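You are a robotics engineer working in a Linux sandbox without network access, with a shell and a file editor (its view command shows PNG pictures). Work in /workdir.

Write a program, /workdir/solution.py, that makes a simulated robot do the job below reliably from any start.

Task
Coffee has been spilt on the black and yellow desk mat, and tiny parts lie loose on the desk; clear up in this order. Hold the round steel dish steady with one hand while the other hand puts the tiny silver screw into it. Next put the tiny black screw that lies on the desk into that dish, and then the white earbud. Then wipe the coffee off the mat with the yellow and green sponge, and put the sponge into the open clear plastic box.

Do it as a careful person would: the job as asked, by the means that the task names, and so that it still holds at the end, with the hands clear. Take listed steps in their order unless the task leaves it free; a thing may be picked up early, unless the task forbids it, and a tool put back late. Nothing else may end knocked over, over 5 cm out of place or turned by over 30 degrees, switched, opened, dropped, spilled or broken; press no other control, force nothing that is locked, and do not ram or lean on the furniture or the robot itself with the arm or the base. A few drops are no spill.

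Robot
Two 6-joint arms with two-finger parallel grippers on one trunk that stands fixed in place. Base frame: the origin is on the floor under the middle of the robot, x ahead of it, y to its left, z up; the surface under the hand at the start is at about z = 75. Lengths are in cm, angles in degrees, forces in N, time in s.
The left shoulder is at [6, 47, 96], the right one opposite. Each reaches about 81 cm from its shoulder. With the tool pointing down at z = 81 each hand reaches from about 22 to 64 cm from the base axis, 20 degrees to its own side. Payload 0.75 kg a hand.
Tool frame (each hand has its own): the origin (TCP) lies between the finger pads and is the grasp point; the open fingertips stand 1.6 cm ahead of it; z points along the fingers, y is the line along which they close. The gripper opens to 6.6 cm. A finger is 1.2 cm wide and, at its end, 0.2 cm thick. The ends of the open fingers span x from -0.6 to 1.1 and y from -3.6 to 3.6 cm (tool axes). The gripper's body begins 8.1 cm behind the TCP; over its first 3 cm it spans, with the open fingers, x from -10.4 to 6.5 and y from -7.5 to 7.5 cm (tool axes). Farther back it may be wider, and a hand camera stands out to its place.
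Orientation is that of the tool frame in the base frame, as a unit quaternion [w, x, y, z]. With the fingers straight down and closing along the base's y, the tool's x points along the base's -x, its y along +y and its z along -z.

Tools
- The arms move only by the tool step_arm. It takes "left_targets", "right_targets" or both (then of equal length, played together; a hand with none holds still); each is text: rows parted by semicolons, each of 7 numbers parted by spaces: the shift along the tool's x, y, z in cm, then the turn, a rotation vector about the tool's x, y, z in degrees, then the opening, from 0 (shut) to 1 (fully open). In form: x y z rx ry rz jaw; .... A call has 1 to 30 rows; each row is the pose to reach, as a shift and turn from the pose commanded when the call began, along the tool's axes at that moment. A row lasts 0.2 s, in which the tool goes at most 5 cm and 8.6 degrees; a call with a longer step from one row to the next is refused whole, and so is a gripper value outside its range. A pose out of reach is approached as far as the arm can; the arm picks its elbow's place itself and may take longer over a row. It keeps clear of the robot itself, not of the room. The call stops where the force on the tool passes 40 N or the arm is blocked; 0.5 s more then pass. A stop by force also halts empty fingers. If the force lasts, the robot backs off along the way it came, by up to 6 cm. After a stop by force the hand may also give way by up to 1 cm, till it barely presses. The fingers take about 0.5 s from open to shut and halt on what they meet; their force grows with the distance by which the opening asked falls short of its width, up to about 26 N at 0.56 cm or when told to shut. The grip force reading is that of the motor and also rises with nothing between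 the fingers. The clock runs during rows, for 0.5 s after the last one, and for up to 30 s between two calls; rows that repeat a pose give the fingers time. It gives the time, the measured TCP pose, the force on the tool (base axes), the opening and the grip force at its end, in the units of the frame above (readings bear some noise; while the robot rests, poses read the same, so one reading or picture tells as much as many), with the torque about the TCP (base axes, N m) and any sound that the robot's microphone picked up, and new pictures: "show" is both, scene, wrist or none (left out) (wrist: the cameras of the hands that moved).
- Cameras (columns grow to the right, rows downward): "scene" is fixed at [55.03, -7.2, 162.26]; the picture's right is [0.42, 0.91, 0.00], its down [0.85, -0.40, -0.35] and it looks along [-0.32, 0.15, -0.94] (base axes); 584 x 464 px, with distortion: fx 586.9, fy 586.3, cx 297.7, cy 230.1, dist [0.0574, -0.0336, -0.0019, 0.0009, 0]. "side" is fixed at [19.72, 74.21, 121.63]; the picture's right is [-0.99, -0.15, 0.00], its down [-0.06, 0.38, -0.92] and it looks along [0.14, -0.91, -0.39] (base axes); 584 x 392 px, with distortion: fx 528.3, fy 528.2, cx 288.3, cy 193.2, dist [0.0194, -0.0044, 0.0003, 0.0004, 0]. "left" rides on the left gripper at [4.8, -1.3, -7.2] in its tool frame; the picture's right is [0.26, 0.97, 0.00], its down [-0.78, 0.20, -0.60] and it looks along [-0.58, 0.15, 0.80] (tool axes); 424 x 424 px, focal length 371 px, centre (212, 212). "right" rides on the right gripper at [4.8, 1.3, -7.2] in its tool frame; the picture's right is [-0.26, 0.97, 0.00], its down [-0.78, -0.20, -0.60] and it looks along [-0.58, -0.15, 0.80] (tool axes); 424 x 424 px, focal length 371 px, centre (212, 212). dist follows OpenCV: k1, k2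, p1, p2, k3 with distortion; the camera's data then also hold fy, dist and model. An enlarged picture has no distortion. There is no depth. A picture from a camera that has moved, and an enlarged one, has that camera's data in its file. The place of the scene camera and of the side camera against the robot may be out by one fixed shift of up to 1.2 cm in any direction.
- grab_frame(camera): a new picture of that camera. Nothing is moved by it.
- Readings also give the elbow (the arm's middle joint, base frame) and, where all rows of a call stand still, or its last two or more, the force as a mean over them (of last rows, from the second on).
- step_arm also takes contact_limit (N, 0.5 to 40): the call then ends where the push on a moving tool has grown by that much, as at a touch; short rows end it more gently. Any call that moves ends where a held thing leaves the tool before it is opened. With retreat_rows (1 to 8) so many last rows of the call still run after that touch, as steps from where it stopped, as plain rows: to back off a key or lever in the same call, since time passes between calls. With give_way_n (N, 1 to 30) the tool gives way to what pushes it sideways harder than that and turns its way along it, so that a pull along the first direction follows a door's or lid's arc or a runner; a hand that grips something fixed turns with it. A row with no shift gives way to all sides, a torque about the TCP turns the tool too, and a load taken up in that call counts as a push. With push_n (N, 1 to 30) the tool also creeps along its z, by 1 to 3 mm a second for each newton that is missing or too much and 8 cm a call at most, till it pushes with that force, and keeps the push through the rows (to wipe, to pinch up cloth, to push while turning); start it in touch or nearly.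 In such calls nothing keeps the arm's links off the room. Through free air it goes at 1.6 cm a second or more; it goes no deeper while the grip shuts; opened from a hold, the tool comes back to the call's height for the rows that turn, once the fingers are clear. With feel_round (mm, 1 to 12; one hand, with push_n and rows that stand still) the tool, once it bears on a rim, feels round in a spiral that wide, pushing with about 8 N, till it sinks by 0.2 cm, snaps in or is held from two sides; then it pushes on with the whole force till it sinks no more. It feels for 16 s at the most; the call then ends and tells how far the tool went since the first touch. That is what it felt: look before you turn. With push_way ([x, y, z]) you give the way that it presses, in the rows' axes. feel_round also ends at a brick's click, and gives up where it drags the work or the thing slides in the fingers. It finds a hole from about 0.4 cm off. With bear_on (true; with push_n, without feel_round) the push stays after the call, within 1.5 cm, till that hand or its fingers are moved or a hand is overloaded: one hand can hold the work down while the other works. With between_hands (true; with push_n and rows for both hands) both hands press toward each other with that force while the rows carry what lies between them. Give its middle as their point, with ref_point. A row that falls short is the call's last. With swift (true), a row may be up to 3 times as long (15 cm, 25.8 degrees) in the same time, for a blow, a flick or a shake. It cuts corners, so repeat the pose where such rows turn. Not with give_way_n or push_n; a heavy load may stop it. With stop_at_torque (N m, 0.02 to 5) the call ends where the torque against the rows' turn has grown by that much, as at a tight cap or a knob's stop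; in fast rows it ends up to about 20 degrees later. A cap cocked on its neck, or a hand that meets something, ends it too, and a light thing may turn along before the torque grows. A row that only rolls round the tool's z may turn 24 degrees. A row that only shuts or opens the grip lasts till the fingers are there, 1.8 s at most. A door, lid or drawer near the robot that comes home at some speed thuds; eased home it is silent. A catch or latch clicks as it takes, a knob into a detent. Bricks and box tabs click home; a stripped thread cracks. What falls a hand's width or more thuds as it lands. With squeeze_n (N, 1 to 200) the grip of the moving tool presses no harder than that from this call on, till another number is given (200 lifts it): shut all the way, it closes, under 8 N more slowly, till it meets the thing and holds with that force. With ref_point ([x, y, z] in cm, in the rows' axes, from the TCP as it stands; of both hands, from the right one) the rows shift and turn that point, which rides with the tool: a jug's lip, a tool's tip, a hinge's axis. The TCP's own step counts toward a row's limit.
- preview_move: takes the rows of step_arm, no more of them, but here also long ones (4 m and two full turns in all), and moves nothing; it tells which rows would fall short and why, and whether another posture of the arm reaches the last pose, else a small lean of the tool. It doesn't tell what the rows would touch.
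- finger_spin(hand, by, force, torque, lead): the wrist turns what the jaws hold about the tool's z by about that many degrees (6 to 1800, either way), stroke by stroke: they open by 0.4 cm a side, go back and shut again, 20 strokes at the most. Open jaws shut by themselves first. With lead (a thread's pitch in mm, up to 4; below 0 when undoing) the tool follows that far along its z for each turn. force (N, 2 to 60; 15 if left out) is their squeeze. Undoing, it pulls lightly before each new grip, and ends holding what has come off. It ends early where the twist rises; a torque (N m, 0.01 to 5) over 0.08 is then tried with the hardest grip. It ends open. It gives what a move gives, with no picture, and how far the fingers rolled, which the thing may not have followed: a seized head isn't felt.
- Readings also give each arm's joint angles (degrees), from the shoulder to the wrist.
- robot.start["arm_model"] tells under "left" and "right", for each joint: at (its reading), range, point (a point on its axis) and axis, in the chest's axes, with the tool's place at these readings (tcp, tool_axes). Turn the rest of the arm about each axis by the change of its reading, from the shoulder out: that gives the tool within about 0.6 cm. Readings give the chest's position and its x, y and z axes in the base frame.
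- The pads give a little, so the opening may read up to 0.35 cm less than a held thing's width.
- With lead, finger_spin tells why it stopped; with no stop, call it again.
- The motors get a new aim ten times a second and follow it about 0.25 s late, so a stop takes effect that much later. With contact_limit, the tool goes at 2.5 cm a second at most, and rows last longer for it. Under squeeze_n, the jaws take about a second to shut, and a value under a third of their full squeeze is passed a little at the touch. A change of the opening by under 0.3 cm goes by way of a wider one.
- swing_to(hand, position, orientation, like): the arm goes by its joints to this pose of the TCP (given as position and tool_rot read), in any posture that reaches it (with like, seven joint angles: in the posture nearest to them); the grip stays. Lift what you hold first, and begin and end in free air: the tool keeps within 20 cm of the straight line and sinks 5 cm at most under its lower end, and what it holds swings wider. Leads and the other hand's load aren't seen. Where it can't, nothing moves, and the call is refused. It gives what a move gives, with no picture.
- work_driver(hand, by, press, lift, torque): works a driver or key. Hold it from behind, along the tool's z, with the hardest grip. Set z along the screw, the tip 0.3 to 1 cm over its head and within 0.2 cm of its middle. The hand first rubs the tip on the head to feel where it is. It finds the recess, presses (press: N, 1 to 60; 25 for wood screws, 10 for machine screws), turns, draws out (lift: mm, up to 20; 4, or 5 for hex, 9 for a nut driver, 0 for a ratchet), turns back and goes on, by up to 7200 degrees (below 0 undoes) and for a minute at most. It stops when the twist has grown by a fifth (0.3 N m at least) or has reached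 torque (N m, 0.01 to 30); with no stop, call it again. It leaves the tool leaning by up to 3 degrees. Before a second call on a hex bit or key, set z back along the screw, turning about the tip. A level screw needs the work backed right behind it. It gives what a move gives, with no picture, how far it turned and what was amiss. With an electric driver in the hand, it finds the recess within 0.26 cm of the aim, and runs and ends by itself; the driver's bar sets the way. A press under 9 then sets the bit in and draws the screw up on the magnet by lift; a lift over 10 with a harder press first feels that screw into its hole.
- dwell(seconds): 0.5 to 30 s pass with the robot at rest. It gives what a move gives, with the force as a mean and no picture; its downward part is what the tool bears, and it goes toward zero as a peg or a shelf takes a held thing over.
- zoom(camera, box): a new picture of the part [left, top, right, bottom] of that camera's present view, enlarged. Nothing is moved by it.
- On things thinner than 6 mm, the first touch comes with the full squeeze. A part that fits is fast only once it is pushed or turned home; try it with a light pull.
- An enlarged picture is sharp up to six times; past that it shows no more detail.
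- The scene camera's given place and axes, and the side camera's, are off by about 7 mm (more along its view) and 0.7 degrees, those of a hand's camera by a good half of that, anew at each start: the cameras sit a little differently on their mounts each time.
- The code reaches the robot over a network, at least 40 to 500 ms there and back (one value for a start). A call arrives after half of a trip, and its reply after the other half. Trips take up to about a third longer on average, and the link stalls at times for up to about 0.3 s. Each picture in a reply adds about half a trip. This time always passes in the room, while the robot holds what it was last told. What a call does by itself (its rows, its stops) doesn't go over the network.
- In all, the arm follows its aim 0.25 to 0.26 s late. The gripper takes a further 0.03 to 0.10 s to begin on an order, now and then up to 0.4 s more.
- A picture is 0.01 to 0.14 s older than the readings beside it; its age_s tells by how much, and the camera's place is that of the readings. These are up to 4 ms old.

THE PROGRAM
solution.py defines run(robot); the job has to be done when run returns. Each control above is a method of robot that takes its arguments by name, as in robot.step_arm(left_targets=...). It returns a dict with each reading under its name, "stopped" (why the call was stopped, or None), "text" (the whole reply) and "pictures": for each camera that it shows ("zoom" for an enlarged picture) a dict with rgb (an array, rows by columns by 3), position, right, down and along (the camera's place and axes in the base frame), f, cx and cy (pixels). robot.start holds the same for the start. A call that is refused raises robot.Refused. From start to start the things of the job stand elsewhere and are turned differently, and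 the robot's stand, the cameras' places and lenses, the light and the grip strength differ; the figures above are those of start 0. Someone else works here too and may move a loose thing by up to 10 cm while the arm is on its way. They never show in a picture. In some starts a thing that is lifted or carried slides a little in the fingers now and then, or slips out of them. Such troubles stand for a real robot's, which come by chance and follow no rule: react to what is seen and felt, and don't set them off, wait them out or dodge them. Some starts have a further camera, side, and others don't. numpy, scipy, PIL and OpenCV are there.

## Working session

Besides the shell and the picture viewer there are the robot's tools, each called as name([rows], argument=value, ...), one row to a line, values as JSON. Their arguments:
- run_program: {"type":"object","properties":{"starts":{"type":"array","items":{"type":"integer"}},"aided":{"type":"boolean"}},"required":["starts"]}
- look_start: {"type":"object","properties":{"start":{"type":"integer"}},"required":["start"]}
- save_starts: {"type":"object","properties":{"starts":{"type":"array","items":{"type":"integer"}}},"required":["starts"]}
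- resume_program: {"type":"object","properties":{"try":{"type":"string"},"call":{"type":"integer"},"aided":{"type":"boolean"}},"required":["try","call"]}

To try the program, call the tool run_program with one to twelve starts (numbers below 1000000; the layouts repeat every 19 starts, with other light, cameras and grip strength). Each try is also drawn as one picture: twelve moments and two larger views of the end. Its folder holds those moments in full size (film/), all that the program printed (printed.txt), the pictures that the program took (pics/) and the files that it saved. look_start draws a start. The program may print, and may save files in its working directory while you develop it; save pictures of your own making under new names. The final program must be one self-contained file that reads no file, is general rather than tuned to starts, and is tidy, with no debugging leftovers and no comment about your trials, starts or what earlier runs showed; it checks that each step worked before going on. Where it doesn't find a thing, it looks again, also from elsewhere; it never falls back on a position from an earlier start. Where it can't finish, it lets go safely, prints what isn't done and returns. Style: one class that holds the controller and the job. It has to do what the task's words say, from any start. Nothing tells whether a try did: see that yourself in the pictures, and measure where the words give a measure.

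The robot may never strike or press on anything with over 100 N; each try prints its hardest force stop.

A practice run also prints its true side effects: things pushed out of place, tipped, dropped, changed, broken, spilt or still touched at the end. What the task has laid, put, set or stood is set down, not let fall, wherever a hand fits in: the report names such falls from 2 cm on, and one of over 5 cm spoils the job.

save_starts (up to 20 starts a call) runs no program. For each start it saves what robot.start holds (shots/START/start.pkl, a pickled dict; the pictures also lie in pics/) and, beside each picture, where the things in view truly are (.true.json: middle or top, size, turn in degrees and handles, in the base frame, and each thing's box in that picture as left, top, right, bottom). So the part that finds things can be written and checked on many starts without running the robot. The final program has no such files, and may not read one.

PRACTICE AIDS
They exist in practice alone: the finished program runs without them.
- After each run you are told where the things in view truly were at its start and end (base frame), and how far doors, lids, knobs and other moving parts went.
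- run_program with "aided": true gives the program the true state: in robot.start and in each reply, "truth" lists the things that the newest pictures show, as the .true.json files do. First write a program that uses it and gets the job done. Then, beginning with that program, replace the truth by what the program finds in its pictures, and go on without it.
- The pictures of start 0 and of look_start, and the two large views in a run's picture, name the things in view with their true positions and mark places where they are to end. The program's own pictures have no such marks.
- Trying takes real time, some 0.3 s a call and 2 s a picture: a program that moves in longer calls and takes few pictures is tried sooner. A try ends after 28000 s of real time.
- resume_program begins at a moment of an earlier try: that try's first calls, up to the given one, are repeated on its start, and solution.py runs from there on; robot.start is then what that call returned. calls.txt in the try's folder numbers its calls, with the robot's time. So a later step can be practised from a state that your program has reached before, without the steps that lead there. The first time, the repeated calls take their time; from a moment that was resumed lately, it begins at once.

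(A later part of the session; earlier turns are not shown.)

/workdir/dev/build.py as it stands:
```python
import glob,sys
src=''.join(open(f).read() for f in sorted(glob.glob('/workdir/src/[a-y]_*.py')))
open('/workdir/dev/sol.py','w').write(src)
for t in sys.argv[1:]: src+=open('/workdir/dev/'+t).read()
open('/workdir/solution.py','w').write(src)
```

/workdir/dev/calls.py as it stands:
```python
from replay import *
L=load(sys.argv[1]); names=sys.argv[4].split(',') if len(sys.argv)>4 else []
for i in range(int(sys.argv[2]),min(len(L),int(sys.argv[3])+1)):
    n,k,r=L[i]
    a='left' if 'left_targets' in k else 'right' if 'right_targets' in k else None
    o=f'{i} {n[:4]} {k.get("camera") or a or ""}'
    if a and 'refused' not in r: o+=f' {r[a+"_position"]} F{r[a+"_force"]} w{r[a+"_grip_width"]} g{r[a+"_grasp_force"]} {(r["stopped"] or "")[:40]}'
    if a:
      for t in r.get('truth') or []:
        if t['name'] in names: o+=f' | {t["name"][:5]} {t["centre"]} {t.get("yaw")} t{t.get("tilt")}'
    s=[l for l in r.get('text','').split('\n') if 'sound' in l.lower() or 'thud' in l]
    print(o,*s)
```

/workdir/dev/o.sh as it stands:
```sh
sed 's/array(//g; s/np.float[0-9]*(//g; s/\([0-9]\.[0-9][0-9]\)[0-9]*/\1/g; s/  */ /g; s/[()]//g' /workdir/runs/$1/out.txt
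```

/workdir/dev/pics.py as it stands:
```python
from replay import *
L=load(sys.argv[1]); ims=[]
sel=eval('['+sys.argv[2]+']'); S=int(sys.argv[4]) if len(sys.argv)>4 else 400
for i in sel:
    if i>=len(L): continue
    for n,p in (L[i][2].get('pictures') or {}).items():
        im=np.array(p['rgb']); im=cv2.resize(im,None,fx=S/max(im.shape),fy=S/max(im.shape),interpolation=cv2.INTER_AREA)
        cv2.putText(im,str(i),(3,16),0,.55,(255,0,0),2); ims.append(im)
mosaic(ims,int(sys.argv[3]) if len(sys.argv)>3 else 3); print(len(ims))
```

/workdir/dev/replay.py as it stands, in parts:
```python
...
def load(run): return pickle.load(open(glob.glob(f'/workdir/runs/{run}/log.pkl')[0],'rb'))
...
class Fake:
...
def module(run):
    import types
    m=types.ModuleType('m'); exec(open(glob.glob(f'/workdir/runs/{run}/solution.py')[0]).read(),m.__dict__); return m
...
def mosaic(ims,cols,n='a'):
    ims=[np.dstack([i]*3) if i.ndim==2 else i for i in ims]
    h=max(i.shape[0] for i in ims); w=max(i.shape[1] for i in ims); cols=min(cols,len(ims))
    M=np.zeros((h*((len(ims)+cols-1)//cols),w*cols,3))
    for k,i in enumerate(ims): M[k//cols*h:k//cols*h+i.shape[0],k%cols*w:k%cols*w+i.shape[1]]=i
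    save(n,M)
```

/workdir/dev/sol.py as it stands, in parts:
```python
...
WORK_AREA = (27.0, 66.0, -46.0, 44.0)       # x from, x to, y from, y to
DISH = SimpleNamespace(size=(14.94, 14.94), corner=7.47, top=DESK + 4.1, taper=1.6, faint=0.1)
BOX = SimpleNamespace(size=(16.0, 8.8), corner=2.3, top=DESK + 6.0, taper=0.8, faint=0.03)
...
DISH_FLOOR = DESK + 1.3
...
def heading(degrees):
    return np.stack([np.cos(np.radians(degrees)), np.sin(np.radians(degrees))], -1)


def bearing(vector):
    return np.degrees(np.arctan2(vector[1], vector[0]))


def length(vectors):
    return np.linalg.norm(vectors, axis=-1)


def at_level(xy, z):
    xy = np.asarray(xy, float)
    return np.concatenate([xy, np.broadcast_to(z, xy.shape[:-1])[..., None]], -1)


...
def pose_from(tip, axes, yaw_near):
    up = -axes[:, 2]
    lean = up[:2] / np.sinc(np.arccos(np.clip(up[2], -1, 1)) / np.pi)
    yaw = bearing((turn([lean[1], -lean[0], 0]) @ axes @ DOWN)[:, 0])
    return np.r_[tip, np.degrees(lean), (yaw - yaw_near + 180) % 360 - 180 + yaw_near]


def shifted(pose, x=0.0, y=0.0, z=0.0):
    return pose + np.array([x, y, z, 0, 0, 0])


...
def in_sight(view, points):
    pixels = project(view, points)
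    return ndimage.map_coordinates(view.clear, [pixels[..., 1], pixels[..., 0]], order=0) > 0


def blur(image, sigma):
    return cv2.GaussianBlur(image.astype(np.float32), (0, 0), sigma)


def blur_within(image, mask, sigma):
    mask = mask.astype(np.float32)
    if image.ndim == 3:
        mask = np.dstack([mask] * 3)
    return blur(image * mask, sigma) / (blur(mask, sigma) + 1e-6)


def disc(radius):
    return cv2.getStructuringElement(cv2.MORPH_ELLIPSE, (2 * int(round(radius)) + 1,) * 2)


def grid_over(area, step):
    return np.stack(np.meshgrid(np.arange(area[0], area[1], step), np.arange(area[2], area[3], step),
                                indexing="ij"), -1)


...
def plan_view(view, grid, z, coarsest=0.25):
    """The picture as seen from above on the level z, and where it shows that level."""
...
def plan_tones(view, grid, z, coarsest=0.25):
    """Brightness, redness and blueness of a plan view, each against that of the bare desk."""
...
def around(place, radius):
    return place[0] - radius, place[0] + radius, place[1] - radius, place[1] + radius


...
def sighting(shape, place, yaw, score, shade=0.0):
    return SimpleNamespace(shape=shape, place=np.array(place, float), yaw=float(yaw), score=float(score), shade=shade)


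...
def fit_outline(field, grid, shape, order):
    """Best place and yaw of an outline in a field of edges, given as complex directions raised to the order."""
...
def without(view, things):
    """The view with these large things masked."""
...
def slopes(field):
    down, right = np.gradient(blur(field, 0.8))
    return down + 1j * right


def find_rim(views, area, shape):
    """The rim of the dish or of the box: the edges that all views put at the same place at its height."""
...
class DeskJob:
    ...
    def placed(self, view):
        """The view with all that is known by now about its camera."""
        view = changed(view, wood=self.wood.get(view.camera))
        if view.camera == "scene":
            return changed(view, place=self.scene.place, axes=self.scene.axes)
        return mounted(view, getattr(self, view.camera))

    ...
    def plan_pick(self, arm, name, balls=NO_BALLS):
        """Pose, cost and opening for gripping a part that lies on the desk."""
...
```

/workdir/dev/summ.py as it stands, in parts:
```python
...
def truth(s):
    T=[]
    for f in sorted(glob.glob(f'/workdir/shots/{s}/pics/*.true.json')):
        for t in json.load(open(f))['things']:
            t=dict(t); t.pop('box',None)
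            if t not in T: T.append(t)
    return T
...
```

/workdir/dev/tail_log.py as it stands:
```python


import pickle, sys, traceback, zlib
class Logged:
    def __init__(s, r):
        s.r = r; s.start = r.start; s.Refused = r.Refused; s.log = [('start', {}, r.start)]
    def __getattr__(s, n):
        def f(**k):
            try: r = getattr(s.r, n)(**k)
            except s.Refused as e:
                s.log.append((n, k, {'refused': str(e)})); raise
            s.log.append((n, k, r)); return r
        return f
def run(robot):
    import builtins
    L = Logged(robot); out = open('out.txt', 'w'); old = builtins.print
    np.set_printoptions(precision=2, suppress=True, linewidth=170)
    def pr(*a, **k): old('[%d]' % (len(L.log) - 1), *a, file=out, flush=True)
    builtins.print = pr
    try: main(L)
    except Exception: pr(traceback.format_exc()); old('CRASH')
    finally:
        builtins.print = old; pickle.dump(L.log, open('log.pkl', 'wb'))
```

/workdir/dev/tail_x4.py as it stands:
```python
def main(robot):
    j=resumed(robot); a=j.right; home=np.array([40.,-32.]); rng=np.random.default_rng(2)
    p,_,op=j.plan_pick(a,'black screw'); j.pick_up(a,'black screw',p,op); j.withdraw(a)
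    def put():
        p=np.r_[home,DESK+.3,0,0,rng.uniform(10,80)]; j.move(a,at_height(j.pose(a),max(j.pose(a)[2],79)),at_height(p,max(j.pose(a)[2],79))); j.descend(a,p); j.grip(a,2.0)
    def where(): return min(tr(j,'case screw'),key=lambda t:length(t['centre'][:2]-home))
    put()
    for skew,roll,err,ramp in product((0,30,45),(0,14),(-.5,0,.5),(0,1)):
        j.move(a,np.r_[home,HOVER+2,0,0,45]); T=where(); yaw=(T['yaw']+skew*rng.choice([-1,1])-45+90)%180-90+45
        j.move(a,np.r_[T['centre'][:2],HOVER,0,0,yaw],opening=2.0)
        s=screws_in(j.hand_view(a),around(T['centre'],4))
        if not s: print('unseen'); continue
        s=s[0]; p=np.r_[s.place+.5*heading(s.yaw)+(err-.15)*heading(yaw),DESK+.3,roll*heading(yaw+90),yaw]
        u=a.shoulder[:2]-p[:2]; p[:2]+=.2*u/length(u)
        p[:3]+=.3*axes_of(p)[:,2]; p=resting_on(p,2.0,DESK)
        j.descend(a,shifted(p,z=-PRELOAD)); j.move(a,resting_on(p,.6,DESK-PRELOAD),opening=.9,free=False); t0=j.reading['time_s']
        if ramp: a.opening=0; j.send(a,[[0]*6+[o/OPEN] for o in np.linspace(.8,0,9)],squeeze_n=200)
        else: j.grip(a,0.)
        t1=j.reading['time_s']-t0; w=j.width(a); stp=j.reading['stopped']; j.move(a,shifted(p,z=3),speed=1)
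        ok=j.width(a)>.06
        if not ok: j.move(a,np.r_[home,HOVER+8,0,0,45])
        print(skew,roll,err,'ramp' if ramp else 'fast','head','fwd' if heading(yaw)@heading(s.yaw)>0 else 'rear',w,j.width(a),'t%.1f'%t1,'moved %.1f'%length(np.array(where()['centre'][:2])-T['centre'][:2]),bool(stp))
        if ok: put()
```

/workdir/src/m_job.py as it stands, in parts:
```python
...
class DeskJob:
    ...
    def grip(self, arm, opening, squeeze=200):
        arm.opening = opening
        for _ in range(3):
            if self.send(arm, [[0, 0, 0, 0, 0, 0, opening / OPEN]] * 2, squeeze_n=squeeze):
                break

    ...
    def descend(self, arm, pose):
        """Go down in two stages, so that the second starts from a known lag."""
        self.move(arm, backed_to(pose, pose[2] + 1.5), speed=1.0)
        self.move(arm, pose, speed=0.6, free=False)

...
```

```bash
cd /workdir/dev; sh o.sh 018_start10 | cut -c1-160 | grep -v '~~' | tail -45
```

```text
[5] seen [0.04, 0.01], 360, 0.94, -1.52
[7] touch [-0.11 0.09 0.04 0.13 -0.4 0.01]
[10] gripped [ 0.14 0.01 -0.13 -0.13 0.15 -0.34] 0.21 27.9
[19] unseen
[22] unseen
[25] unseen
[28] unseen
[31] unseen
[34] unseen
[37] unseen
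[40] unseen
[43] unseen
[46] unseen
[49] unseen
[52] unseen
[55] unseen
[58] unseen
[61] unseen
[64] unseen
[67] unseen
[70] unseen
[73] unseen
[76] unseen
[79] unseen
[82] unseen
[85] unseen
[88] unseen
[97] 45 0 -0.5 fast head rear 0.0 0.0 t1.3 moved 2.1 False
[106] 45 0 -0.5 ramp head rear 0.0 0.0 t3.5 moved 0.1 False
[113] Traceback most recent call last:
 File "solution.py", line 1283, in run
 try: mainL
 File "solution.py", line 1319, in main
 else: j.gripa,0.
 File "solution.py", line 764, in grip
 if self.sendarm, [[0, 0, 0, 0, 0, 0, opening / OPEN]] * 2, squeeze_n=squeeze:
 File "solution.py", line 741, in send
 raise Setbackstop
<run_path>.Setback: stopped in row 1 right hand: the force on the tool passed its limit at 40 N the readings are from after the stop; the commanded pose is now 
```

```bash
cd /workdir/dev; python3 calls.py 018_start10 13 19 'case screw' | cut -c1-200;  python3 calls.py 018_start10 89 113 'case screw' | cut -c1-200; python3 pics.py 018_start10 '19,55,91,109' 4 300
```

```text
13 step right [40.94, -31.3, 84.5] F[12.2, 6.1, -6.8] w0.23 g28.3  | case  [35.2, 6.9, 75.3] -30.0 t1 | case  [40.8, -31.6, 83.4] 176.0 t88
14 step right [40.63, -31.32, 78.44] F[1.5, 0.0, 5.0] w0.23 g27.6  | case  [35.2, 6.9, 75.3] -30.0 t1 | case  [40.5, -31.6, 77.3] 172.0 t88
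15 step right [40.67, -31.63, 76.9] F[-2.0, -0.2, 7.2] w0.23 g28.0  | case  [35.2, 6.9, 75.3] -30.0 t1 | case  [40.5, -32.0, 75.8] 161.0 t89
16 step right [40.69, -31.64, 76.91] F[-3.1, -2.4, 1.0] w2.03 g0.0  | case  [35.2, 6.9, 75.3] -30.0 t1 | case  [40.6, -31.9, 75.8] 48.0 t97
17 step right [40.66, -31.46, 85.81] F[-0.9, -0.9, -9.9] w2.03 g0.2  | case  [35.2, 6.9, 75.3] -30.0 t1 | case  [40.6, -31.9, 75.8] 48.0 t97
18 step right [41.32, -31.39, 83.52] F[-12.8, -4.9, 3.1] w2.03 g0.0  | case  [35.2, 6.9, 75.3] -30.0 t1 | case  [40.6, -31.9, 75.8] 48.0 t97
19 grab right
89 step right [40.39, -31.36, 85.88] F[9.6, 4.4, -4.6] w2.03 g0.0  | case  [35.2, 6.9, 75.3] -30.0 t1 | case  [40.6, -31.9, 75.8] 48.0 t97
90 step right [41.02, -31.29, 83.3] F[-4.0, -2.1, 3.2] w2.03 g0.0  | case  [35.2, 6.9, 75.3] -30.0 t1 | case  [40.6, -31.9, 75.8] 48.0 t97
91 grab right
92 step right [40.45, -32.1, 77.95] F[3.8, 2.2, 5.5] w2.03 g0.0  | case  [35.2, 6.9, 75.3] -30.0 t1 | case  [40.6, -31.9, 75.8] 48.0 t97
93 step right [40.51, -32.08, 76.6] F[1.7, -0.3, 15.3] w2.08 g0.4  | case  [35.2, 6.9, 75.3] -30.0 t1 | case  [40.6, -31.9, 75.8] 48.0 t97
94 step right [40.24, -32.08, 76.55] F[-3.2, 1.2, 20.1] w1.14 g5.5  | case  [35.2, 6.9, 75.3] -30.0 t1 | case  [38.6, -31.3, 75.3] -12.0 t74
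95 step right [40.28, -32.09, 76.55] F[-2.4, 1.5, 19.6] w0.0 g19.5  | case  [35.2, 6.9, 75.3] -30.0 t1 | case  [38.6, -31.3, 75.3] -12.0 t74
96 step right [40.46, -32.2, 79.81] F[-2.3, -1.9, -10.1] w0.0 g19.0  | case  [35.2, 6.9, 75.3] -30.0 t1 | case  [38.6, -31.3, 75.3] -12.0 t74
97 step right [40.59, -31.39, 91.87] F[0.7, -0.2, -8.0] w0.0 g19.5  | case  [35.2, 6.9, 75.3] -30.0 t1 | case  [38.6, -31.3, 75.3] -12.0 t74
98 step right [40.72, -31.39, 85.51] F[1.5, 0.7, 6.8] w0.0 g19.0  | case  [35.2, 6.9, 75.3] -30.0 t1 | case  [38.6, -31.3, 75.3] -12.0 t74
99 step right [39.27, -30.71, 83.42] F[3.7, 1.5, 5.1] w2.0 g0.1  | case  [35.2, 6.9, 75.3] -30.0 t1 | case  [38.6, -31.3, 75.3] -12.0 t74
100 grab right
101 step right [37.69, -31.11, 77.86] F[3.0, 1.0, 5.9] w2.0 g0.1  | case  [35.2, 6.9, 75.3] -30.0 t1 | case  [38.6, -31.3, 75.3] -12.0 t74
102 step right [37.75, -31.14, 76.57] F[0.5, 1.5, 16.9] w2.0 g0.0  | case  [35.2, 6.9, 75.3] -30.0 t1 | case  [38.6, -31.3, 75.3] -12.0 t74
103 step right [37.74, -31.04, 76.55] F[-5.6, -1.9, 18.4] w1.04 g1.1  | case  [35.2, 6.9, 75.3] -30.0 t1 | case  [38.6, -31.3, 75.3] -12.0 t74
104 step right [37.81, -30.98, 76.58] F[-4.2, -1.7, 18.7] w0.0 g22.1  | case  [35.2, 6.9, 75.3] -30.0 t1 | case  [38.6, -31.4, 75.2] -90.0 t133
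105 step right [37.81, -31.07, 79.9] F[-2.2, 0.4, -10.4] w0.0 g21.7  | case  [35.2, 6.9, 75.3] -30.0 t1 | case  [38.6, -31.4, 75.2] -90.0 t133
106 step right [40.68, -31.5, 91.75] F[-1.2, 0.7, -10.8] w0.0 g21.9  | case  [35.2, 6.9, 75.3] -30.0 t1 | case  [38.6, -31.4, 75.2] -90.0 t133
107 step right [40.67, -31.38, 85.52] F[2.4, 1.0, 5.6] w0.0 g21.3  | case  [35.2, 6.9, 75.3] -30.0 t1 | case  [38.6, -31.4, 75.2] -90.0 t133
108 step right [39.19, -31.17, 83.52] F[3.6, -0.1, 3.6] w2.0 g0.1  | case  [35.2, 6.9, 75.3] -30.0 t1 | case  [38.6, -31.4, 75.2] -90.0 t133
109 grab right
110 step right [38.55, -30.9, 77.71] F[3.4, 0.9, 6.6] w2.0 g0.0  | case  [35.2, 6.9, 75.3] -30.0 t1 | case  [38.6, -31.4, 75.2] -90.0 t133
111 step right [38.54, -30.87, 76.59] F[1.4, 0.5, 14.0] w2.03 g1.3  | case  [35.2, 6.9, 75.3] -30.0 t1 | case  [38.6, -31.4, 75.2] -90.0 t133
112 step right [38.43, -31.02, 76.56] F[-17.7, -9.7, 15.9] w0.78 g0.1  | case  [35.2, 6.9, 75.3] -30.0 t1 | case  [39.1, -31.4, 75.3] 11.0 t74
113 step right [38.47, -30.98, 76.58] F[2.5, 0.6, -4.3] w0.0 g0.8 stopped in row 1 (right hand): the force | case  [35.2, 6.9, 75.3] -30.0 t1 | case  [37.9, -29.2, 75.2] -104.0 t108
4
```

View /workdir/view/a.png

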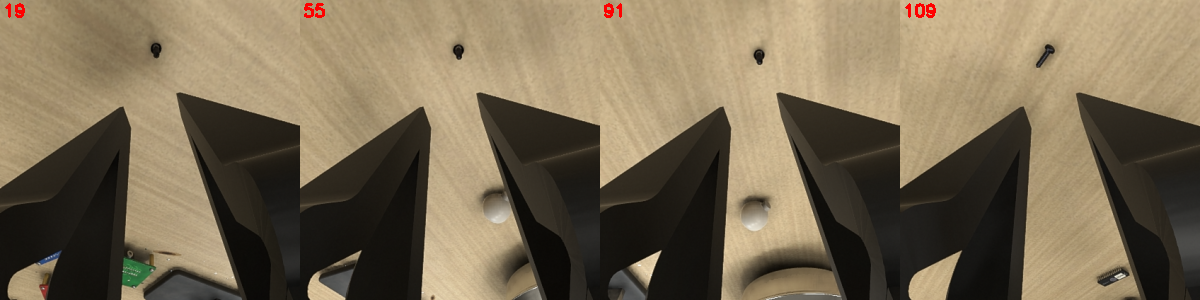

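```bash
cd /workdir/dev; python3 - <<'E'
s=open('tail_x4.py').read()
s=s.replace("p,_,op=j.plan_pick(a,'black screw'); j.pick_up","p,_,op=j.plan_pick(a,'black screw'); p[:2]+=.25*heading(j.things['black screw'].yaw); j.pick_up")
s=s.replace("j.descend(a,p); j.grip(a,2.0)","j.descend(a,shifted(p,z=-.2)); j.grip(a,2.0)")
s=s.replace("(-.5,0,.5)","(-.35,0,.35)")
a,b=s.split("(0,1)):\n")
s=a+"(0,1)):\n      try:\n"+b+"      except Setback as e: print('setback',str(e)[:60]); j.grip(a,2.0)\n"
open('tail_x4.py','w').write(s)
E
python3 build.py tail_log.py tail_state.py tail_x4.py
```

```text
(no output)
```

resume_program(try="012_start10", call=58, aided=true)

```text
start 10: the program ran to its end; ended at 957 s after 393 calls; force stops 7, the hardest at 40 N; side effects: sponge was laid on the spill, not wiped over it; picture: runs/019_start10/film.png
truly, at the start (base frame, cm): steel parts dish middle [41.0, -4.0, 77.1], turned -90.0 degrees; case screw middle [35.2, 6.9, 75.3], turned -30.0 degrees; parts dish top [41.0, -4.0, 76.4], turned -90.0 degrees; case screw middle [42.9, 8.7, 75.3], turned 175.0 degrees; earbud middle [43.2, -19.1, 76.1], turned -99.0 degrees; sponge middle [36.2, 13.1, 76.6]; screw tub top [50.0, 11.0, 75.4], turned -90.0 degrees; parts box middle [50.0, 11.0, 78.0], turned -90.0 degrees; soldering iron middle [62.2, -7.8, 78.8], turned -90.0 degrees; iron stand middle [62.2, -8.3, 77.3], turned -90.0 degrees; video adapter cover middle [34.3, 42.9, 77.6], turned -37.0 degrees; circuit board middle [60.6, -23.2, 76.0], turned -86.0 degrees; soldering station switch middle [68.7, 4.6, 82.0], turned to -0.0 degrees (shut 0.0, open 44.0); temperature dial middle [68.8, 6.6, 78.1], turned to 0.0 degrees (shut 0.0, open 270.0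); circuit board middle [60.6, -32.2, 76.0], turned -114.0 degrees
truly, at the end (base frame, cm): steel parts dish middle [41.0, -4.0, 77.1], turned -90.0 degrees; case screw middle [35.2, 6.9, 75.3], turned -30.0 degrees; parts dish top [41.0, -4.0, 76.4], turned -90.0 degrees; case screw middle [40.6, -32.5, 75.8], turned -67.0 degrees; earbud middle [43.2, -19.1, 76.1], turned -99.0 degrees; sponge middle [36.2, 13.1, 76.6]; screw tub top [50.0, 11.0, 75.4], turned -90.0 degrees; circuit board middle [60.6, -32.2, 76.0], turned -114.0 degrees; circuit board middle [60.6, -23.2, 76.0], turned -86.0 degrees; video adapter cover middle [34.3, 42.9, 77.6], turned -37.0 degrees; circuit board middle [68.4, -24.6, 76.0], turned -59.0 degrees; opened home computer middle [45.3, 51.0, 78.9], turned -37.0 degrees; iron stand middle [62.2, -8.3, 77.3], turned -90.0 degrees; soldering iron middle [62.2, -7.8, 78.8], turned -90.0 degrees; eraser drawer middle [75.1, -38.9, 76.8], slid to 0.0 (shut 0.0, open 10.0); capacitor middle [76.2, -25.3, 75.6], turned -55.0 degrees
truly, parts that move: soldering station switch turns from 0 (shut) to 44 (open) degrees: -0 at the start, -0 to -0 on the way, -0 at the end; temperature dial turns from 0 (shut) to 270 (open) degrees: 0 at the start, 0 to 0 on the way, 0 at the end; eraser drawer slides from 0 (shut) to 100 (open) mm: 0 at the start, 0 to 0 on the way, 0 at the end; fume fan switch turns from 0 (shut) to 44 (open) degrees: -0 at the start, -0 to -0 on the way, -0 at the end; eraser timer dial turns from 0 (shut) to 270 (open) degrees: 0 at the start, 0 to 0 on the way, 0 at the end
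```

```bash
cd /workdir/dev; sh o.sh 019_start10 | cut -c1-160 | grep -v '~~' | tail -45
```

```text
[5] seen [0.01, 0.04], 360, 0.91, -1.49
[7] touch [-0.1 0.12 0.03 0.23 -0.14 0.39]
[10] gripped [ 0.11 0.24 -0.01 -0.2 -0.68 0.25] 0.44 27.3
[24] 0 0 -0.35 fast head fwd 0.23 0.23 t1.2 moved 0.2 False
[35] setback stopped in row 4 right hand: the force on the tool passed 
[44] 0 0 0 fast head fwd 0.47 0.49 t1.2 moved 0.0 False
[56] 0 0 0 ramp head fwd 0.49 0.49 t3.2 moved 0.4 False
[68] 0 0 0.35 fast head fwd 0.49 0.47 t1.3 moved 0.1 False
[80] 0 0 0.35 ramp head fwd 0.49 0.49 t3.1 moved 0.1 False
[92] 0 14 -0.35 fast head fwd 0.21 0.21 t1.2 moved 0.1 False
[104] 0 14 -0.35 ramp head fwd 0.21 0.21 t3.2 moved 0.2 False
[116] 0 14 0 fast head fwd 0.49 0.49 t1.2 moved 0.1 False
[128] 0 14 0 ramp head fwd 0.49 0.49 t3.0 moved 0.2 False
[140] 0 14 0.35 fast head fwd 0.47 0.47 t1.3 moved 0.1 False
[152] 0 14 0.35 ramp head fwd 0.47 0.47 t3.0 moved 0.1 False
[163] setback stopped in row 1 right hand: the force on the tool passed 
[170] setback stopped in row 2 right hand: the force on the tool passed 
[178] setback stopped in row 1 right hand: the force on the tool passed 
[185] setback stopped in row 2 right hand: the force on the tool passed 
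[194] 30 0 0.35 fast head rear 0.49 0.49 t1.2 moved 0.5 False
[206] 30 0 0.35 ramp head rear 0.49 0.49 t3.0 moved 0.2 False
[218] 30 14 -0.35 fast head rear 0.47 0.47 t1.2 moved 0.1 False
[231] 30 14 -0.35 ramp head rear 0.0 0.0 t2.9 moved 8.5 False
[239] 30 14 0 fast head fwd 0.49 0.49 t1.3 moved 0.3 False
[251] 30 14 0 ramp head fwd 0.52 0.52 t2.7 moved 0.3 False
[263] 30 14 0.35 fast head fwd 0.47 0.47 t1.2 moved 0.4 False
[275] 30 14 0.35 ramp head fwd 0.47 0.47 t3.7 moved 0.0 False
[287] 45 0 -0.35 fast head fwd 0.21 0.21 t1.2 moved 0.2 False
[299] 45 0 -0.35 ramp head fwd 0.21 0.21 t15.2 moved 0.6 False
[310] setback stopped in row 1 right hand: the force on the tool passed 
[319] 45 0 0 ramp head rear 0.49 0.47 t3.0 moved 0.5 False
[329] setback stopped in row 1 right hand: the force on the tool passed 
[338] 45 0 0.35 ramp head rear 0.49 0.49 t3.3 moved 0.9 False
[351] 45 14 -0.35 fast head rear 0.0 0.0 t1.0 moved 2.6 False
[359] 45 14 -0.35 ramp head fwd 0.21 0.23 t3.0 moved 0.7 False
[371] 45 14 0 fast head fwd 0.49 0.47 t1.2 moved 0.2 False
[383] 45 14 0 ramp head fwd 0.23 0.23 t3.1 moved 0.6 False
[390] unseen
[393] unseen
```

```bash
cd /workdir/dev; python3 calls.py 019_start10 30 37 | cut -c1-100;  python3 calls.py 019_start10 158 172 | cut -c1-100; python3 - <<'E'
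from replay import *
from sol import *
L=load('019_start10'); print(L[163][2]['stopped']); 
R=[]
for f in glob.glob('/workdir/runs/01[1269]*/log.pkl'):
    for n,k,r in pickle.load(open(f,'rb')):
        for a,s in(('left',1),('right',-1)):
            if a+'_targets' in k and 'refused' not in r:
                w,x,y,z=r[a+'_tool_rot']; A=Rotation.from_quat([x,y,z,w]).as_matrix(); p=np.array(r[a+'_position']); u=p[:2]-[6,47*s]; d=length(u); u/=d
                q=pose_from(p,A,-45*s); R.append([d,q[3:5]@u,q[3:5]@[-u[1],u[0]],s*(q[5]-bearing(u)),r[a+'_force'][:2]@u,r[a+'_grip_width'],p[2],r[a+'_grasp_force']])
R=np.array(R); B=R[abs(R[:,4])>17]; print(len(R),len(B)); np.set_printoptions(precision=1); print(B[:40])
E
```

```text
30 step right [40.89, -31.1, 83.33] F[-4.1, -2.3, 2.5] w2.03 g0.0 
31 grab right
32 step right [40.45, -31.22, 77.84] F[2.0, 0.7, 5.3] w2.03 g0.0 
33 step right [40.5, -31.2, 76.6] F[-1.5, -1.2, 11.9] w2.03 g0.5 
34 step right [40.18, -30.99, 76.58] F[-20.6, -5.7, 16.5] w0.99 g2.9 
35 step right [40.16, -30.96, 76.59] F[-3.4, -0.3, 4.8] w0.73 g0.1 stopped in row 4 (right hand): th
36 step right [40.11, -30.92, 76.59] F[-2.4, -0.9, 2.5] w1.92 g0.1 
37 step right [40.83, -31.3, 85.98] F[-2.5, -0.2, -10.7] w1.95 g0.0 
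158 step right [40.61, -31.88, 83.38] F[-0.3, 0.4, 4.0] w1.98 g0.1 
159 grab right
160 step right [39.75, -31.93, 77.9] F[3.8, 1.3, 6.3] w1.98 g0.1 
161 step right [39.68, -31.97, 76.59] F[-11.4, -5.6, 16.8] w1.98 g0.1 
162 step right [39.57, -31.64, 76.56] F[-14.6, -1.0, 17.7] w1.01 g2.3 
163 step right [39.59, -31.54, 76.57] F[0.7, -0.2, 3.3] w0.0 g20.8 stopped in row 1 (right hand): th
164 step right [39.64, -31.59, 76.61] F[2.2, -0.8, 0.0] w2.0 g0.1 
165 step right [40.95, -31.33, 86.05] F[-2.2, 0.0, -10.6] w2.0 g0.1 
166 step right [37.04, -17.76, 83.44] F[-5.9, -5.4, 3.9] w2.0 g0.2 
167 grab right
168 step right [36.28, -17.93, 77.71] F[1.3, 1.9, 5.6] w2.0 g0.1 
169 step right [36.48, -17.9, 76.61] F[0.0, 0.7, 15.9] w2.08 g2.1 
170 step right [36.36, -18.02, 76.62] F[-2.0, -2.7, 0.1] w0.96 g0.0 stopped in row 2 (right hand): t
171 step right [36.35, -18.04, 76.63] F[-2.7, -1.5, -1.0] w1.98 g0.1 
172 step right [40.7, -31.46, 85.98] F[8.4, 5.0, -6.1] w1.98 g0.0 
stopped in row 1 (right hand): the force on the tool passed its limit at 40 N (the readings are from after the stop); the commanded pose is now the measured one
1760 366
[[ 45.3   6.5 -10.7 -71.4 -19.9   6.6  97.    0. ]
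 [ 54.5 -15.3   2.2 -23.  -20.6   6.6  93.2   0.1]
 [ 45.4   6.3  10.7 -71.3 -21.6   6.6  97.1   0. ]
 [ 54.6 -15.6  -2.5 -23.4 -20.4   6.6  93.3   0. ]
 [ 51.9 -10.3  -5.9  54.4  21.7   6.6  93.7   0. ]
 [ 49.3 -25.8   2.   10.1  17.8   6.6  86.8   0. ]
 [ 49.9   6.9 -11.7 -20.9 -23.1   1.9  87.2   0.1]
 [ 49.2 -15.  -13.4  43.3  17.6   2.6  84.1   0.1]
 [ 45.3   6.3  -9.1 -71.1 -18.8   6.6  97.    0.1]
 [ 54.6 -15.4   3.1 -22.3 -20.5   6.6  93.1   0. ]
 [ 49.3 -26.1  -1.7  11.2  17.2   6.6  86.8   0. ]
 [ 45.8   5.1  11.  -71.5 -20.3   6.6  97.1   0. ]
 [ 55.2 -17.3  -1.7 -23.3 -17.    6.6  93.7   0. ]
 [ 54.6 -14.4  13.9  50.8 -20.6   2.6  87.2   0.1]
 [ 55.6 -15.8  13.2  51.9 -18.3   2.6  81.    0.1]
 [ 56.1 -16.   13.2  52.1 -18.7   2.6  79.4   0.1]
 [ 45.2 -22.5  -8.3 -39.6 -21.5   2.1  77.    1.2]
 [ 45.3 -22.8  -8.2 -39.6 -17.4   1.1  77.    2.3]
 [ 55.  -15.8  13.6  50.3  20.5   2.6  83.9   0.1]
 [ 45.3   6.6  -9.3 -71.1 -19.7   6.6  96.9   0.1]
 [ 54.6 -15.7   3.1 -22.5 -19.5   6.6  93.2   0. ]
 [ 49.4 -26.   -1.4  11.1  17.6   6.6  86.8   0.1]
 [ 45.9   4.9  11.  -72.  -19.9   6.6  97.3   0.1]
 [ 49.8 -27.    2.1  10.1  18.1   6.6  87.1   0.2]
 [ 45.2   6.4  -9.1 -71.1 -20.5   6.6  96.8   0.1]
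 [ 51.7 -10.4   7.2  54.4  22.9   6.6  93.5   0. ]
 [ 49.2 -25.6  -1.7  11.5  18.2   6.6  86.7   0. ]
 [ 45.8   4.9  10.9 -71.3 -20.3   6.6  97.1   0.1]
 [ 55.2 -17.4  -2.  -23.4 -19.6   6.6  93.7   0. ]
 [ 52.3 -11.4  -5.4  53.7  20.9   6.6  93.7   0.1]
 [ 49.7 -26.9   2.4  10.   18.1   6.6  87.1   0.1]
 [ 45.3   6.3  -9.1 -70.9 -20.1   6.6  96.9   0.1]
 [ 49.3 -25.9  -1.4  10.8  17.3   6.6  86.7   0.1]
 [ 46.    4.9  11.2 -71.7 -21.5   6.6  97.2   0.1]
 [ 52.2 -11.3  -5.4  54.1  21.4   6.6  93.7   0.1]
 [ 49.9 -27.1   2.4   9.6  18.1   6.6  87.1   0. ]
 [ 46.4  -5.1  -8.1 -58.6 -18.    6.6  94.7   0.1]
 [ 52.5  -6.9  -7.2  48.9 -21.2   2.   87.4   0.1]
 [ 53.2  -8.1  -7.7  48.2 -18.3   2.   77.6   0.1]
 [ 53.5  -8.3  -7.7  48.1 -25.9   2.1  76.7   2.5]]
```

```bash
cd /workdir/dev; cat > cache2.py <<'E'
from replay import *
import copy
for run in sys.argv[1:]:
    L=load(run); m=module(run); views=[]; J=[]
    hv=m.DeskJob.hand_view; sv=m.DeskJob.scene_view
    def note(s,v):
        v.call=s.robot.i; T={}
        for i in range(v.call+1):
            t=L[i][2].get('truth') or []; sc=[x for x in t if x['name']=='case screw']
            for x in t: T[x['name']]=x
            if len(sc)==2: T['silver screw'],T['black screw']=sc
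        v.truth=T; v.things=copy.deepcopy(s.things); v.stowed=dict(s.stowed); v.fn=[f.f_code.co_name for f in (sys._getframe(k) for k in (2,3,4))]; views.append(v); J.append(s); return v
    m.DeskJob.hand_view=lambda s,*k:note(s,hv(s,*k)); m.DeskJob.scene_view=lambda s,*k:note(s,sv(s,*k)); m.print=lambda *a:0
    try: m.main(Fake(L,int(__import__('os').environ.get('N',470))))
    except End as e: print('end',e)
    j=J[0]; out=[j.placed(v) for v in views]
    pickle.dump(out,open(f'/workdir/cache/{run}.pkl','wb')); print(run,len(out))
E
(python3 cache2.py 012_start1 012_start2 012_start4 012_start7 012_start15 > /tmp/c1 2>&1 &) ; python3 cache2.py 012_start17 012_start18 011_start0 012_start10 2>&1 | tail -5; cat /tmp/c1
cat > d1.py <<'E'
from replay import *
from sol import *
RUNS=['011_start0']+['012_start%d'%s for s in (1,2,4,7,15,17,18)]
def cached(r): return pickle.load(open(f'/workdir/cache/{r}.pkl','rb'))
if __name__=='__main__':
  ims=[]
  for r in RUNS:
    V=[v for v in cached(r) if 'stow' in v.fn[:2] and v.fn[0] in('stow','scene_close_up')]
    for v in V[:9]:
        g=grid_over(around(v.things['dish'].place,6.3),.085); im,seen=plan_view(v,g,DISH_FLOOR+.3); ims.append(im*(.4+.6*seen[...,None]))
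  mosaic(ims,9)
E
python3 d1.py
```

```text
012_start17 85
012_start18 63
011_start0 57
end (471, 'step_arm')
012_start10 168
012_start1 61
012_start2 52
012_start4 56
012_start7 51
012_start15 52Traceback (most recent call last):
  File "/workdir/dev/d1.py", line 11, in <module>
    mosaic(ims,9)
    ~~~~~~^^^^^^^
  File "/workdir/dev/replay.py", line 22, in mosaic
    h=max(i.shape[0] for i in ims); w=max(i.shape[1] for i in ims); cols=min(cols,len(ims))
ValueError: max() iterable argument is empty
```

```bash
cd /workdir/dev; python3 - <<'E'
from d1 import *
print([(v.call,v.camera[0],v.fn[1:]) for v in cached('012_start2')[20:]])
E
sed -i "s/if 'stow' in v.fn\[:2\] and v.fn\[0\] in('stow','scene_close_up')/if 'stow' in v.fn and v.fn[1] in('stow','scene_close_up')/" d1.py; python3 d1.py
```

```text
[(57, 's', ['scene_tiles', 'prepare']), (58, 's', ['scene_tiles', 'prepare']), (61, 's', ['scene_close_up', 'follow']), (62, 'r', ['follow', 'hold_dish']), (69, 'l', ['pick_up', 'stow']), (72, 'l', ['pick_up', 'stow']), (75, 'l', ['pick_up', 'stow']), (84, 'l', ['stow', '<lambda>']), (87, 'r', ['stow', '<lambda>']), (91, 's', ['scene_close_up', 'stow']), (95, 'l', ['pick_up', 'stow']), (98, 'l', ['pick_up', 'stow']), (101, 'l', ['pick_up', 'stow']), (105, 's', ['scene_close_up', 'follow']), (106, 'r', ['follow', 'set_into_dish']), (112, 'l', ['stow', '<lambda>']), (115, 'r', ['stow', '<lambda>']), (117, 's', ['scene_close_up', 'stow']), (121, 'r', ['pick_up', 'stow']), (125, 'r', ['pick_up', 'stow']), (129, 's', ['scene_close_up', 'follow']), (130, 'l', ['follow', 'set_into_dish']), (136, 'r', ['stow', '<lambda>']), (138, 'l', ['stow', '<lambda>']), (140, 's', ['scene_close_up', 'stow']), (144, 'l', ['take_sponge', 'mop_up']), (152, 'l', ['take_sponge', 'mop_up']), (161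, 's', ['scene_close_up', 'wipe']), (162, 'r', ['wipe', 'mop_up']), (165, 's', ['scene_close_up', 'follow']), (166, 'r', ['follow', 'set_into_box']), (185, 's', ['scene_close_up', 'mop_up'])]
```

View /workdir/view/a.png

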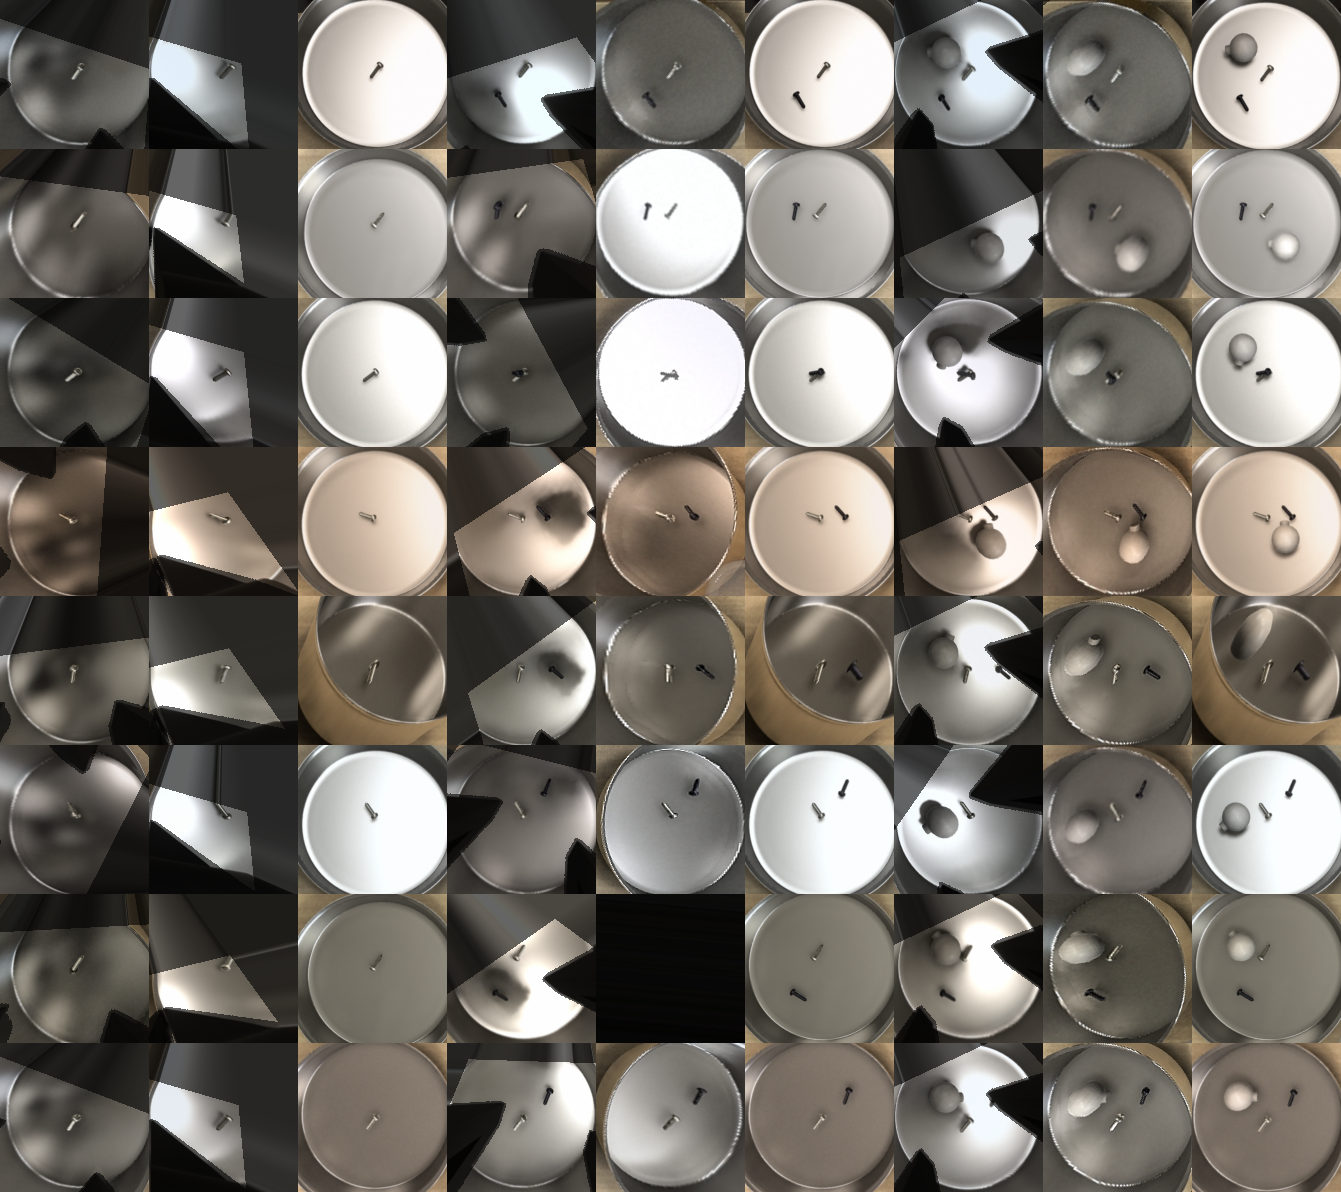

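```bash
cd /workdir/dev; cat > d2.py <<'E'
from d1 import *
from p4 import getC
def over_rim(view, dish, places):
    rays = view.place - at_level(places, DISH_FLOOR)
    return length(places + rays[..., :2] / rays[..., 2:] * (DISH.top - DISH_FLOOR) - dish.place) < 6.6
def clutter(view,dish,th=0.035):
    grid = grid_over(around(dish.place, 5), 0.06)
    light, _, _, seen = plan_tones(view, grid, DISH_FLOOR + 0.3)
    seen &= (length(grid - dish.place) < 4.4) & over_rim(view, dish, grid)
    detail = blur(abs(blur(light, 1) - blur_within(light, seen, 3))*seen, 2)
    return grid[seen&(detail>th)]-dish.place, detail
ims=[]
for r in RUNS:
    A=cached(r); V=[v for v in A if v.fn[1:]==['scene_close_up','stow']][:3]; d=V[0].things['dish']
    T=[v for v in A if v.fn[1:]==['scene_tiles','prepare']]; g=at_level(grid_over(around(d.place,4),.5),76.5)
    V=[max(T,key=lambda v:in_sight(v,g).mean())]+V; o=[]
    for k,v in enumerate(V):
        f=find_rim([v],around(d.place,12),DISH) if k else d
        o.append([round(len(clutter(v,f or d,th)[0])*.0036,2) for th in(.015,.025)]+[round(f.score,2) if f else None]); ims.append(clutter(v,f or d)[1]*4000)
    print(r,o)
mosaic(ims,8)
E
python3 d2.py
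cat > d3.py <<'E'
from d1 import *
from p4 import getC
def rim(views, area, shape, mode):
    grid = grid_over(area, 0.12); total, count = 0, 0
    for view in views:
        light, red, blue, seen = plan_tones(view, grid, shape.top)
        seen = cv2.erode(seen.astype(np.uint8), disc(2))
        ok=cv2.erode(((light>-0.75)&(blue>-0.3)).astype(np.uint8),disc(1)) if mode else 1
        edges = slopes(light) ** 2 + (2 * slopes(blue - red)) ** 2
        total = total + ok*seen * edges / (abs(edges) + shape.faint ** 2); count = count + seen
    return fit_outline(total / np.maximum(count, 1), grid, shape, 2)
for r in RUNS:
    A=cached(r); T=[v for v in A if v.fn[1:]==['scene_tiles','prepare']]; F=[v for v in A if v.fn[1:]==['follow','set_into_box']][:1]; F+=[v for v in A if v.call==F[0].call-1]
    W=[v for v in A if 'wipe' in v.fn][:2]; E=[v for v in A if v.fn[1:]==['scene_close_up','mop_up']]
    t=T[0].truth['parts box']; b=sighting(BOX,t['centre'][:2],t['yaw'],1); o=r[4:]
    for n,vs,ar in(('tiles',T,WORK_AREA),('all',T+A[:16],WORK_AREA),('wipe',W,around(b.place,19)),('over',F,around(b.place,19)),('end',E,around(b.place,19))):
        if not vs: continue
        o+=' | '+n
        for mode in(0,1):
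            f=rim(vs,ar,BOX,mode); g=rim([without(v,[b]) for v in vs],ar,BOX,mode); o+=' %.2f%s/%.2f'%(f.score,'' if length(f.place-b.place)<1 else 'X',g.score)
    print(o)
E
python3 d3.py
```

```text
011_start0 [[0.0, 0.0, 0.77], [3.01, 2.62, 0.82], [6.34, 5.61, 0.82], [16.33, 13.94, 0.81]]
012_start1 [[0.0, 0.0, 0.74], [2.1, 1.67, 0.79], [4.99, 4.19, 0.79], [12.52, 8.57, 0.78]]
012_start2 [[0.0, 0.0, 0.75], [2.89, 2.48, 0.79], [3.75, 3.33, 0.79], [12.97, 10.6, 0.78]]
012_start4 [[0.0, 0.0, 0.75], [2.55, 2.02, 0.8], [5.59, 4.7, 0.8], [14.95, 11.79, 0.8]]
012_start7 [[3.9, 1.65, 0.76], [7.83, 5.11, 0.83], [11.44, 7.86, 0.83], [17.8, 12.91, 0.83]]
012_start15 [[0.0, 0.0, 0.76], [3.05, 2.6, 0.8], [5.84, 5.13, 0.8], [15.51, 13.35, 0.79]]
012_start17 [[0.0, 0.0, 0.75], [1.85, 1.42, 0.81], [4.85, 3.97, 0.81], [12.35, 9.21, 0.8]]
012_start18 [[0.0, 0.0, 0.77], [1.98, 1.57, 0.8], [4.59, 3.84, 0.8], [13.67, 10.77, 0.8]]
start0 | tiles 0.93/0.57 0.89/0.47 | all 0.74/0.32 0.67/0.22 | wipe 0.34/0.22 0.33/0.21 | over 0.54/0.30 0.53/0.31 | end 0.93/0.37 0.89/0.33
start1 | tiles 0.91/0.53 0.90/0.43 | all 0.63/0.29 0.58/0.21 | wipe 0.40X/0.40 0.27X/0.25 | over 0.43X/0.43 0.43/0.27 | end 0.90/0.42 0.89/0.24
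start2 | tiles 0.92/0.54 0.91/0.42 | all 0.72/0.32 0.67/0.26 | wipe 0.31/0.26 0.31/0.19 | over 0.46X/0.43 0.49/0.27 | end 0.92/0.34 0.90/0.35
start4 | tiles 0.91/0.55 0.91/0.42 | all 0.72/0.36 0.66/0.30 | wipe 0.59/0.31 0.59/0.19 | over 0.54X/0.52 0.56/0.25 | end 0.93/0.34 0.93/0.31
start7 | tiles 0.66/0.55 0.55X/0.55 | all 0.71/0.27 0.60/0.21 | wipe 0.71/0.33 0.67/0.32 | over 0.52/0.43 0.50/0.24 | end 0.43X/0.37 0.40/0.37
start15 | tiles 0.91/0.54 0.90/0.41 | all 0.63/0.27 0.59/0.18 | wipe 0.58/0.39 0.58/0.37 | over 0.55/0.47 0.54/0.24 | end 0.92/0.41 0.91/0.26
start17 | tiles 0.90/0.54 0.90/0.42 | all 0.65/0.31 0.61/0.19 | wipe 0.35X/0.34 0.26X/0.25 | over 0.29X/0.29 0.33/0.37
start18 | tiles 0.85/0.54 0.85/0.48 | all 0.77/0.31 0.69/0.30 | wipe 0.67/0.46 0.67/0.34 | over 0.52/0.37 0.49/0.25 | end 0.87/0.42 0.87/0.45
```

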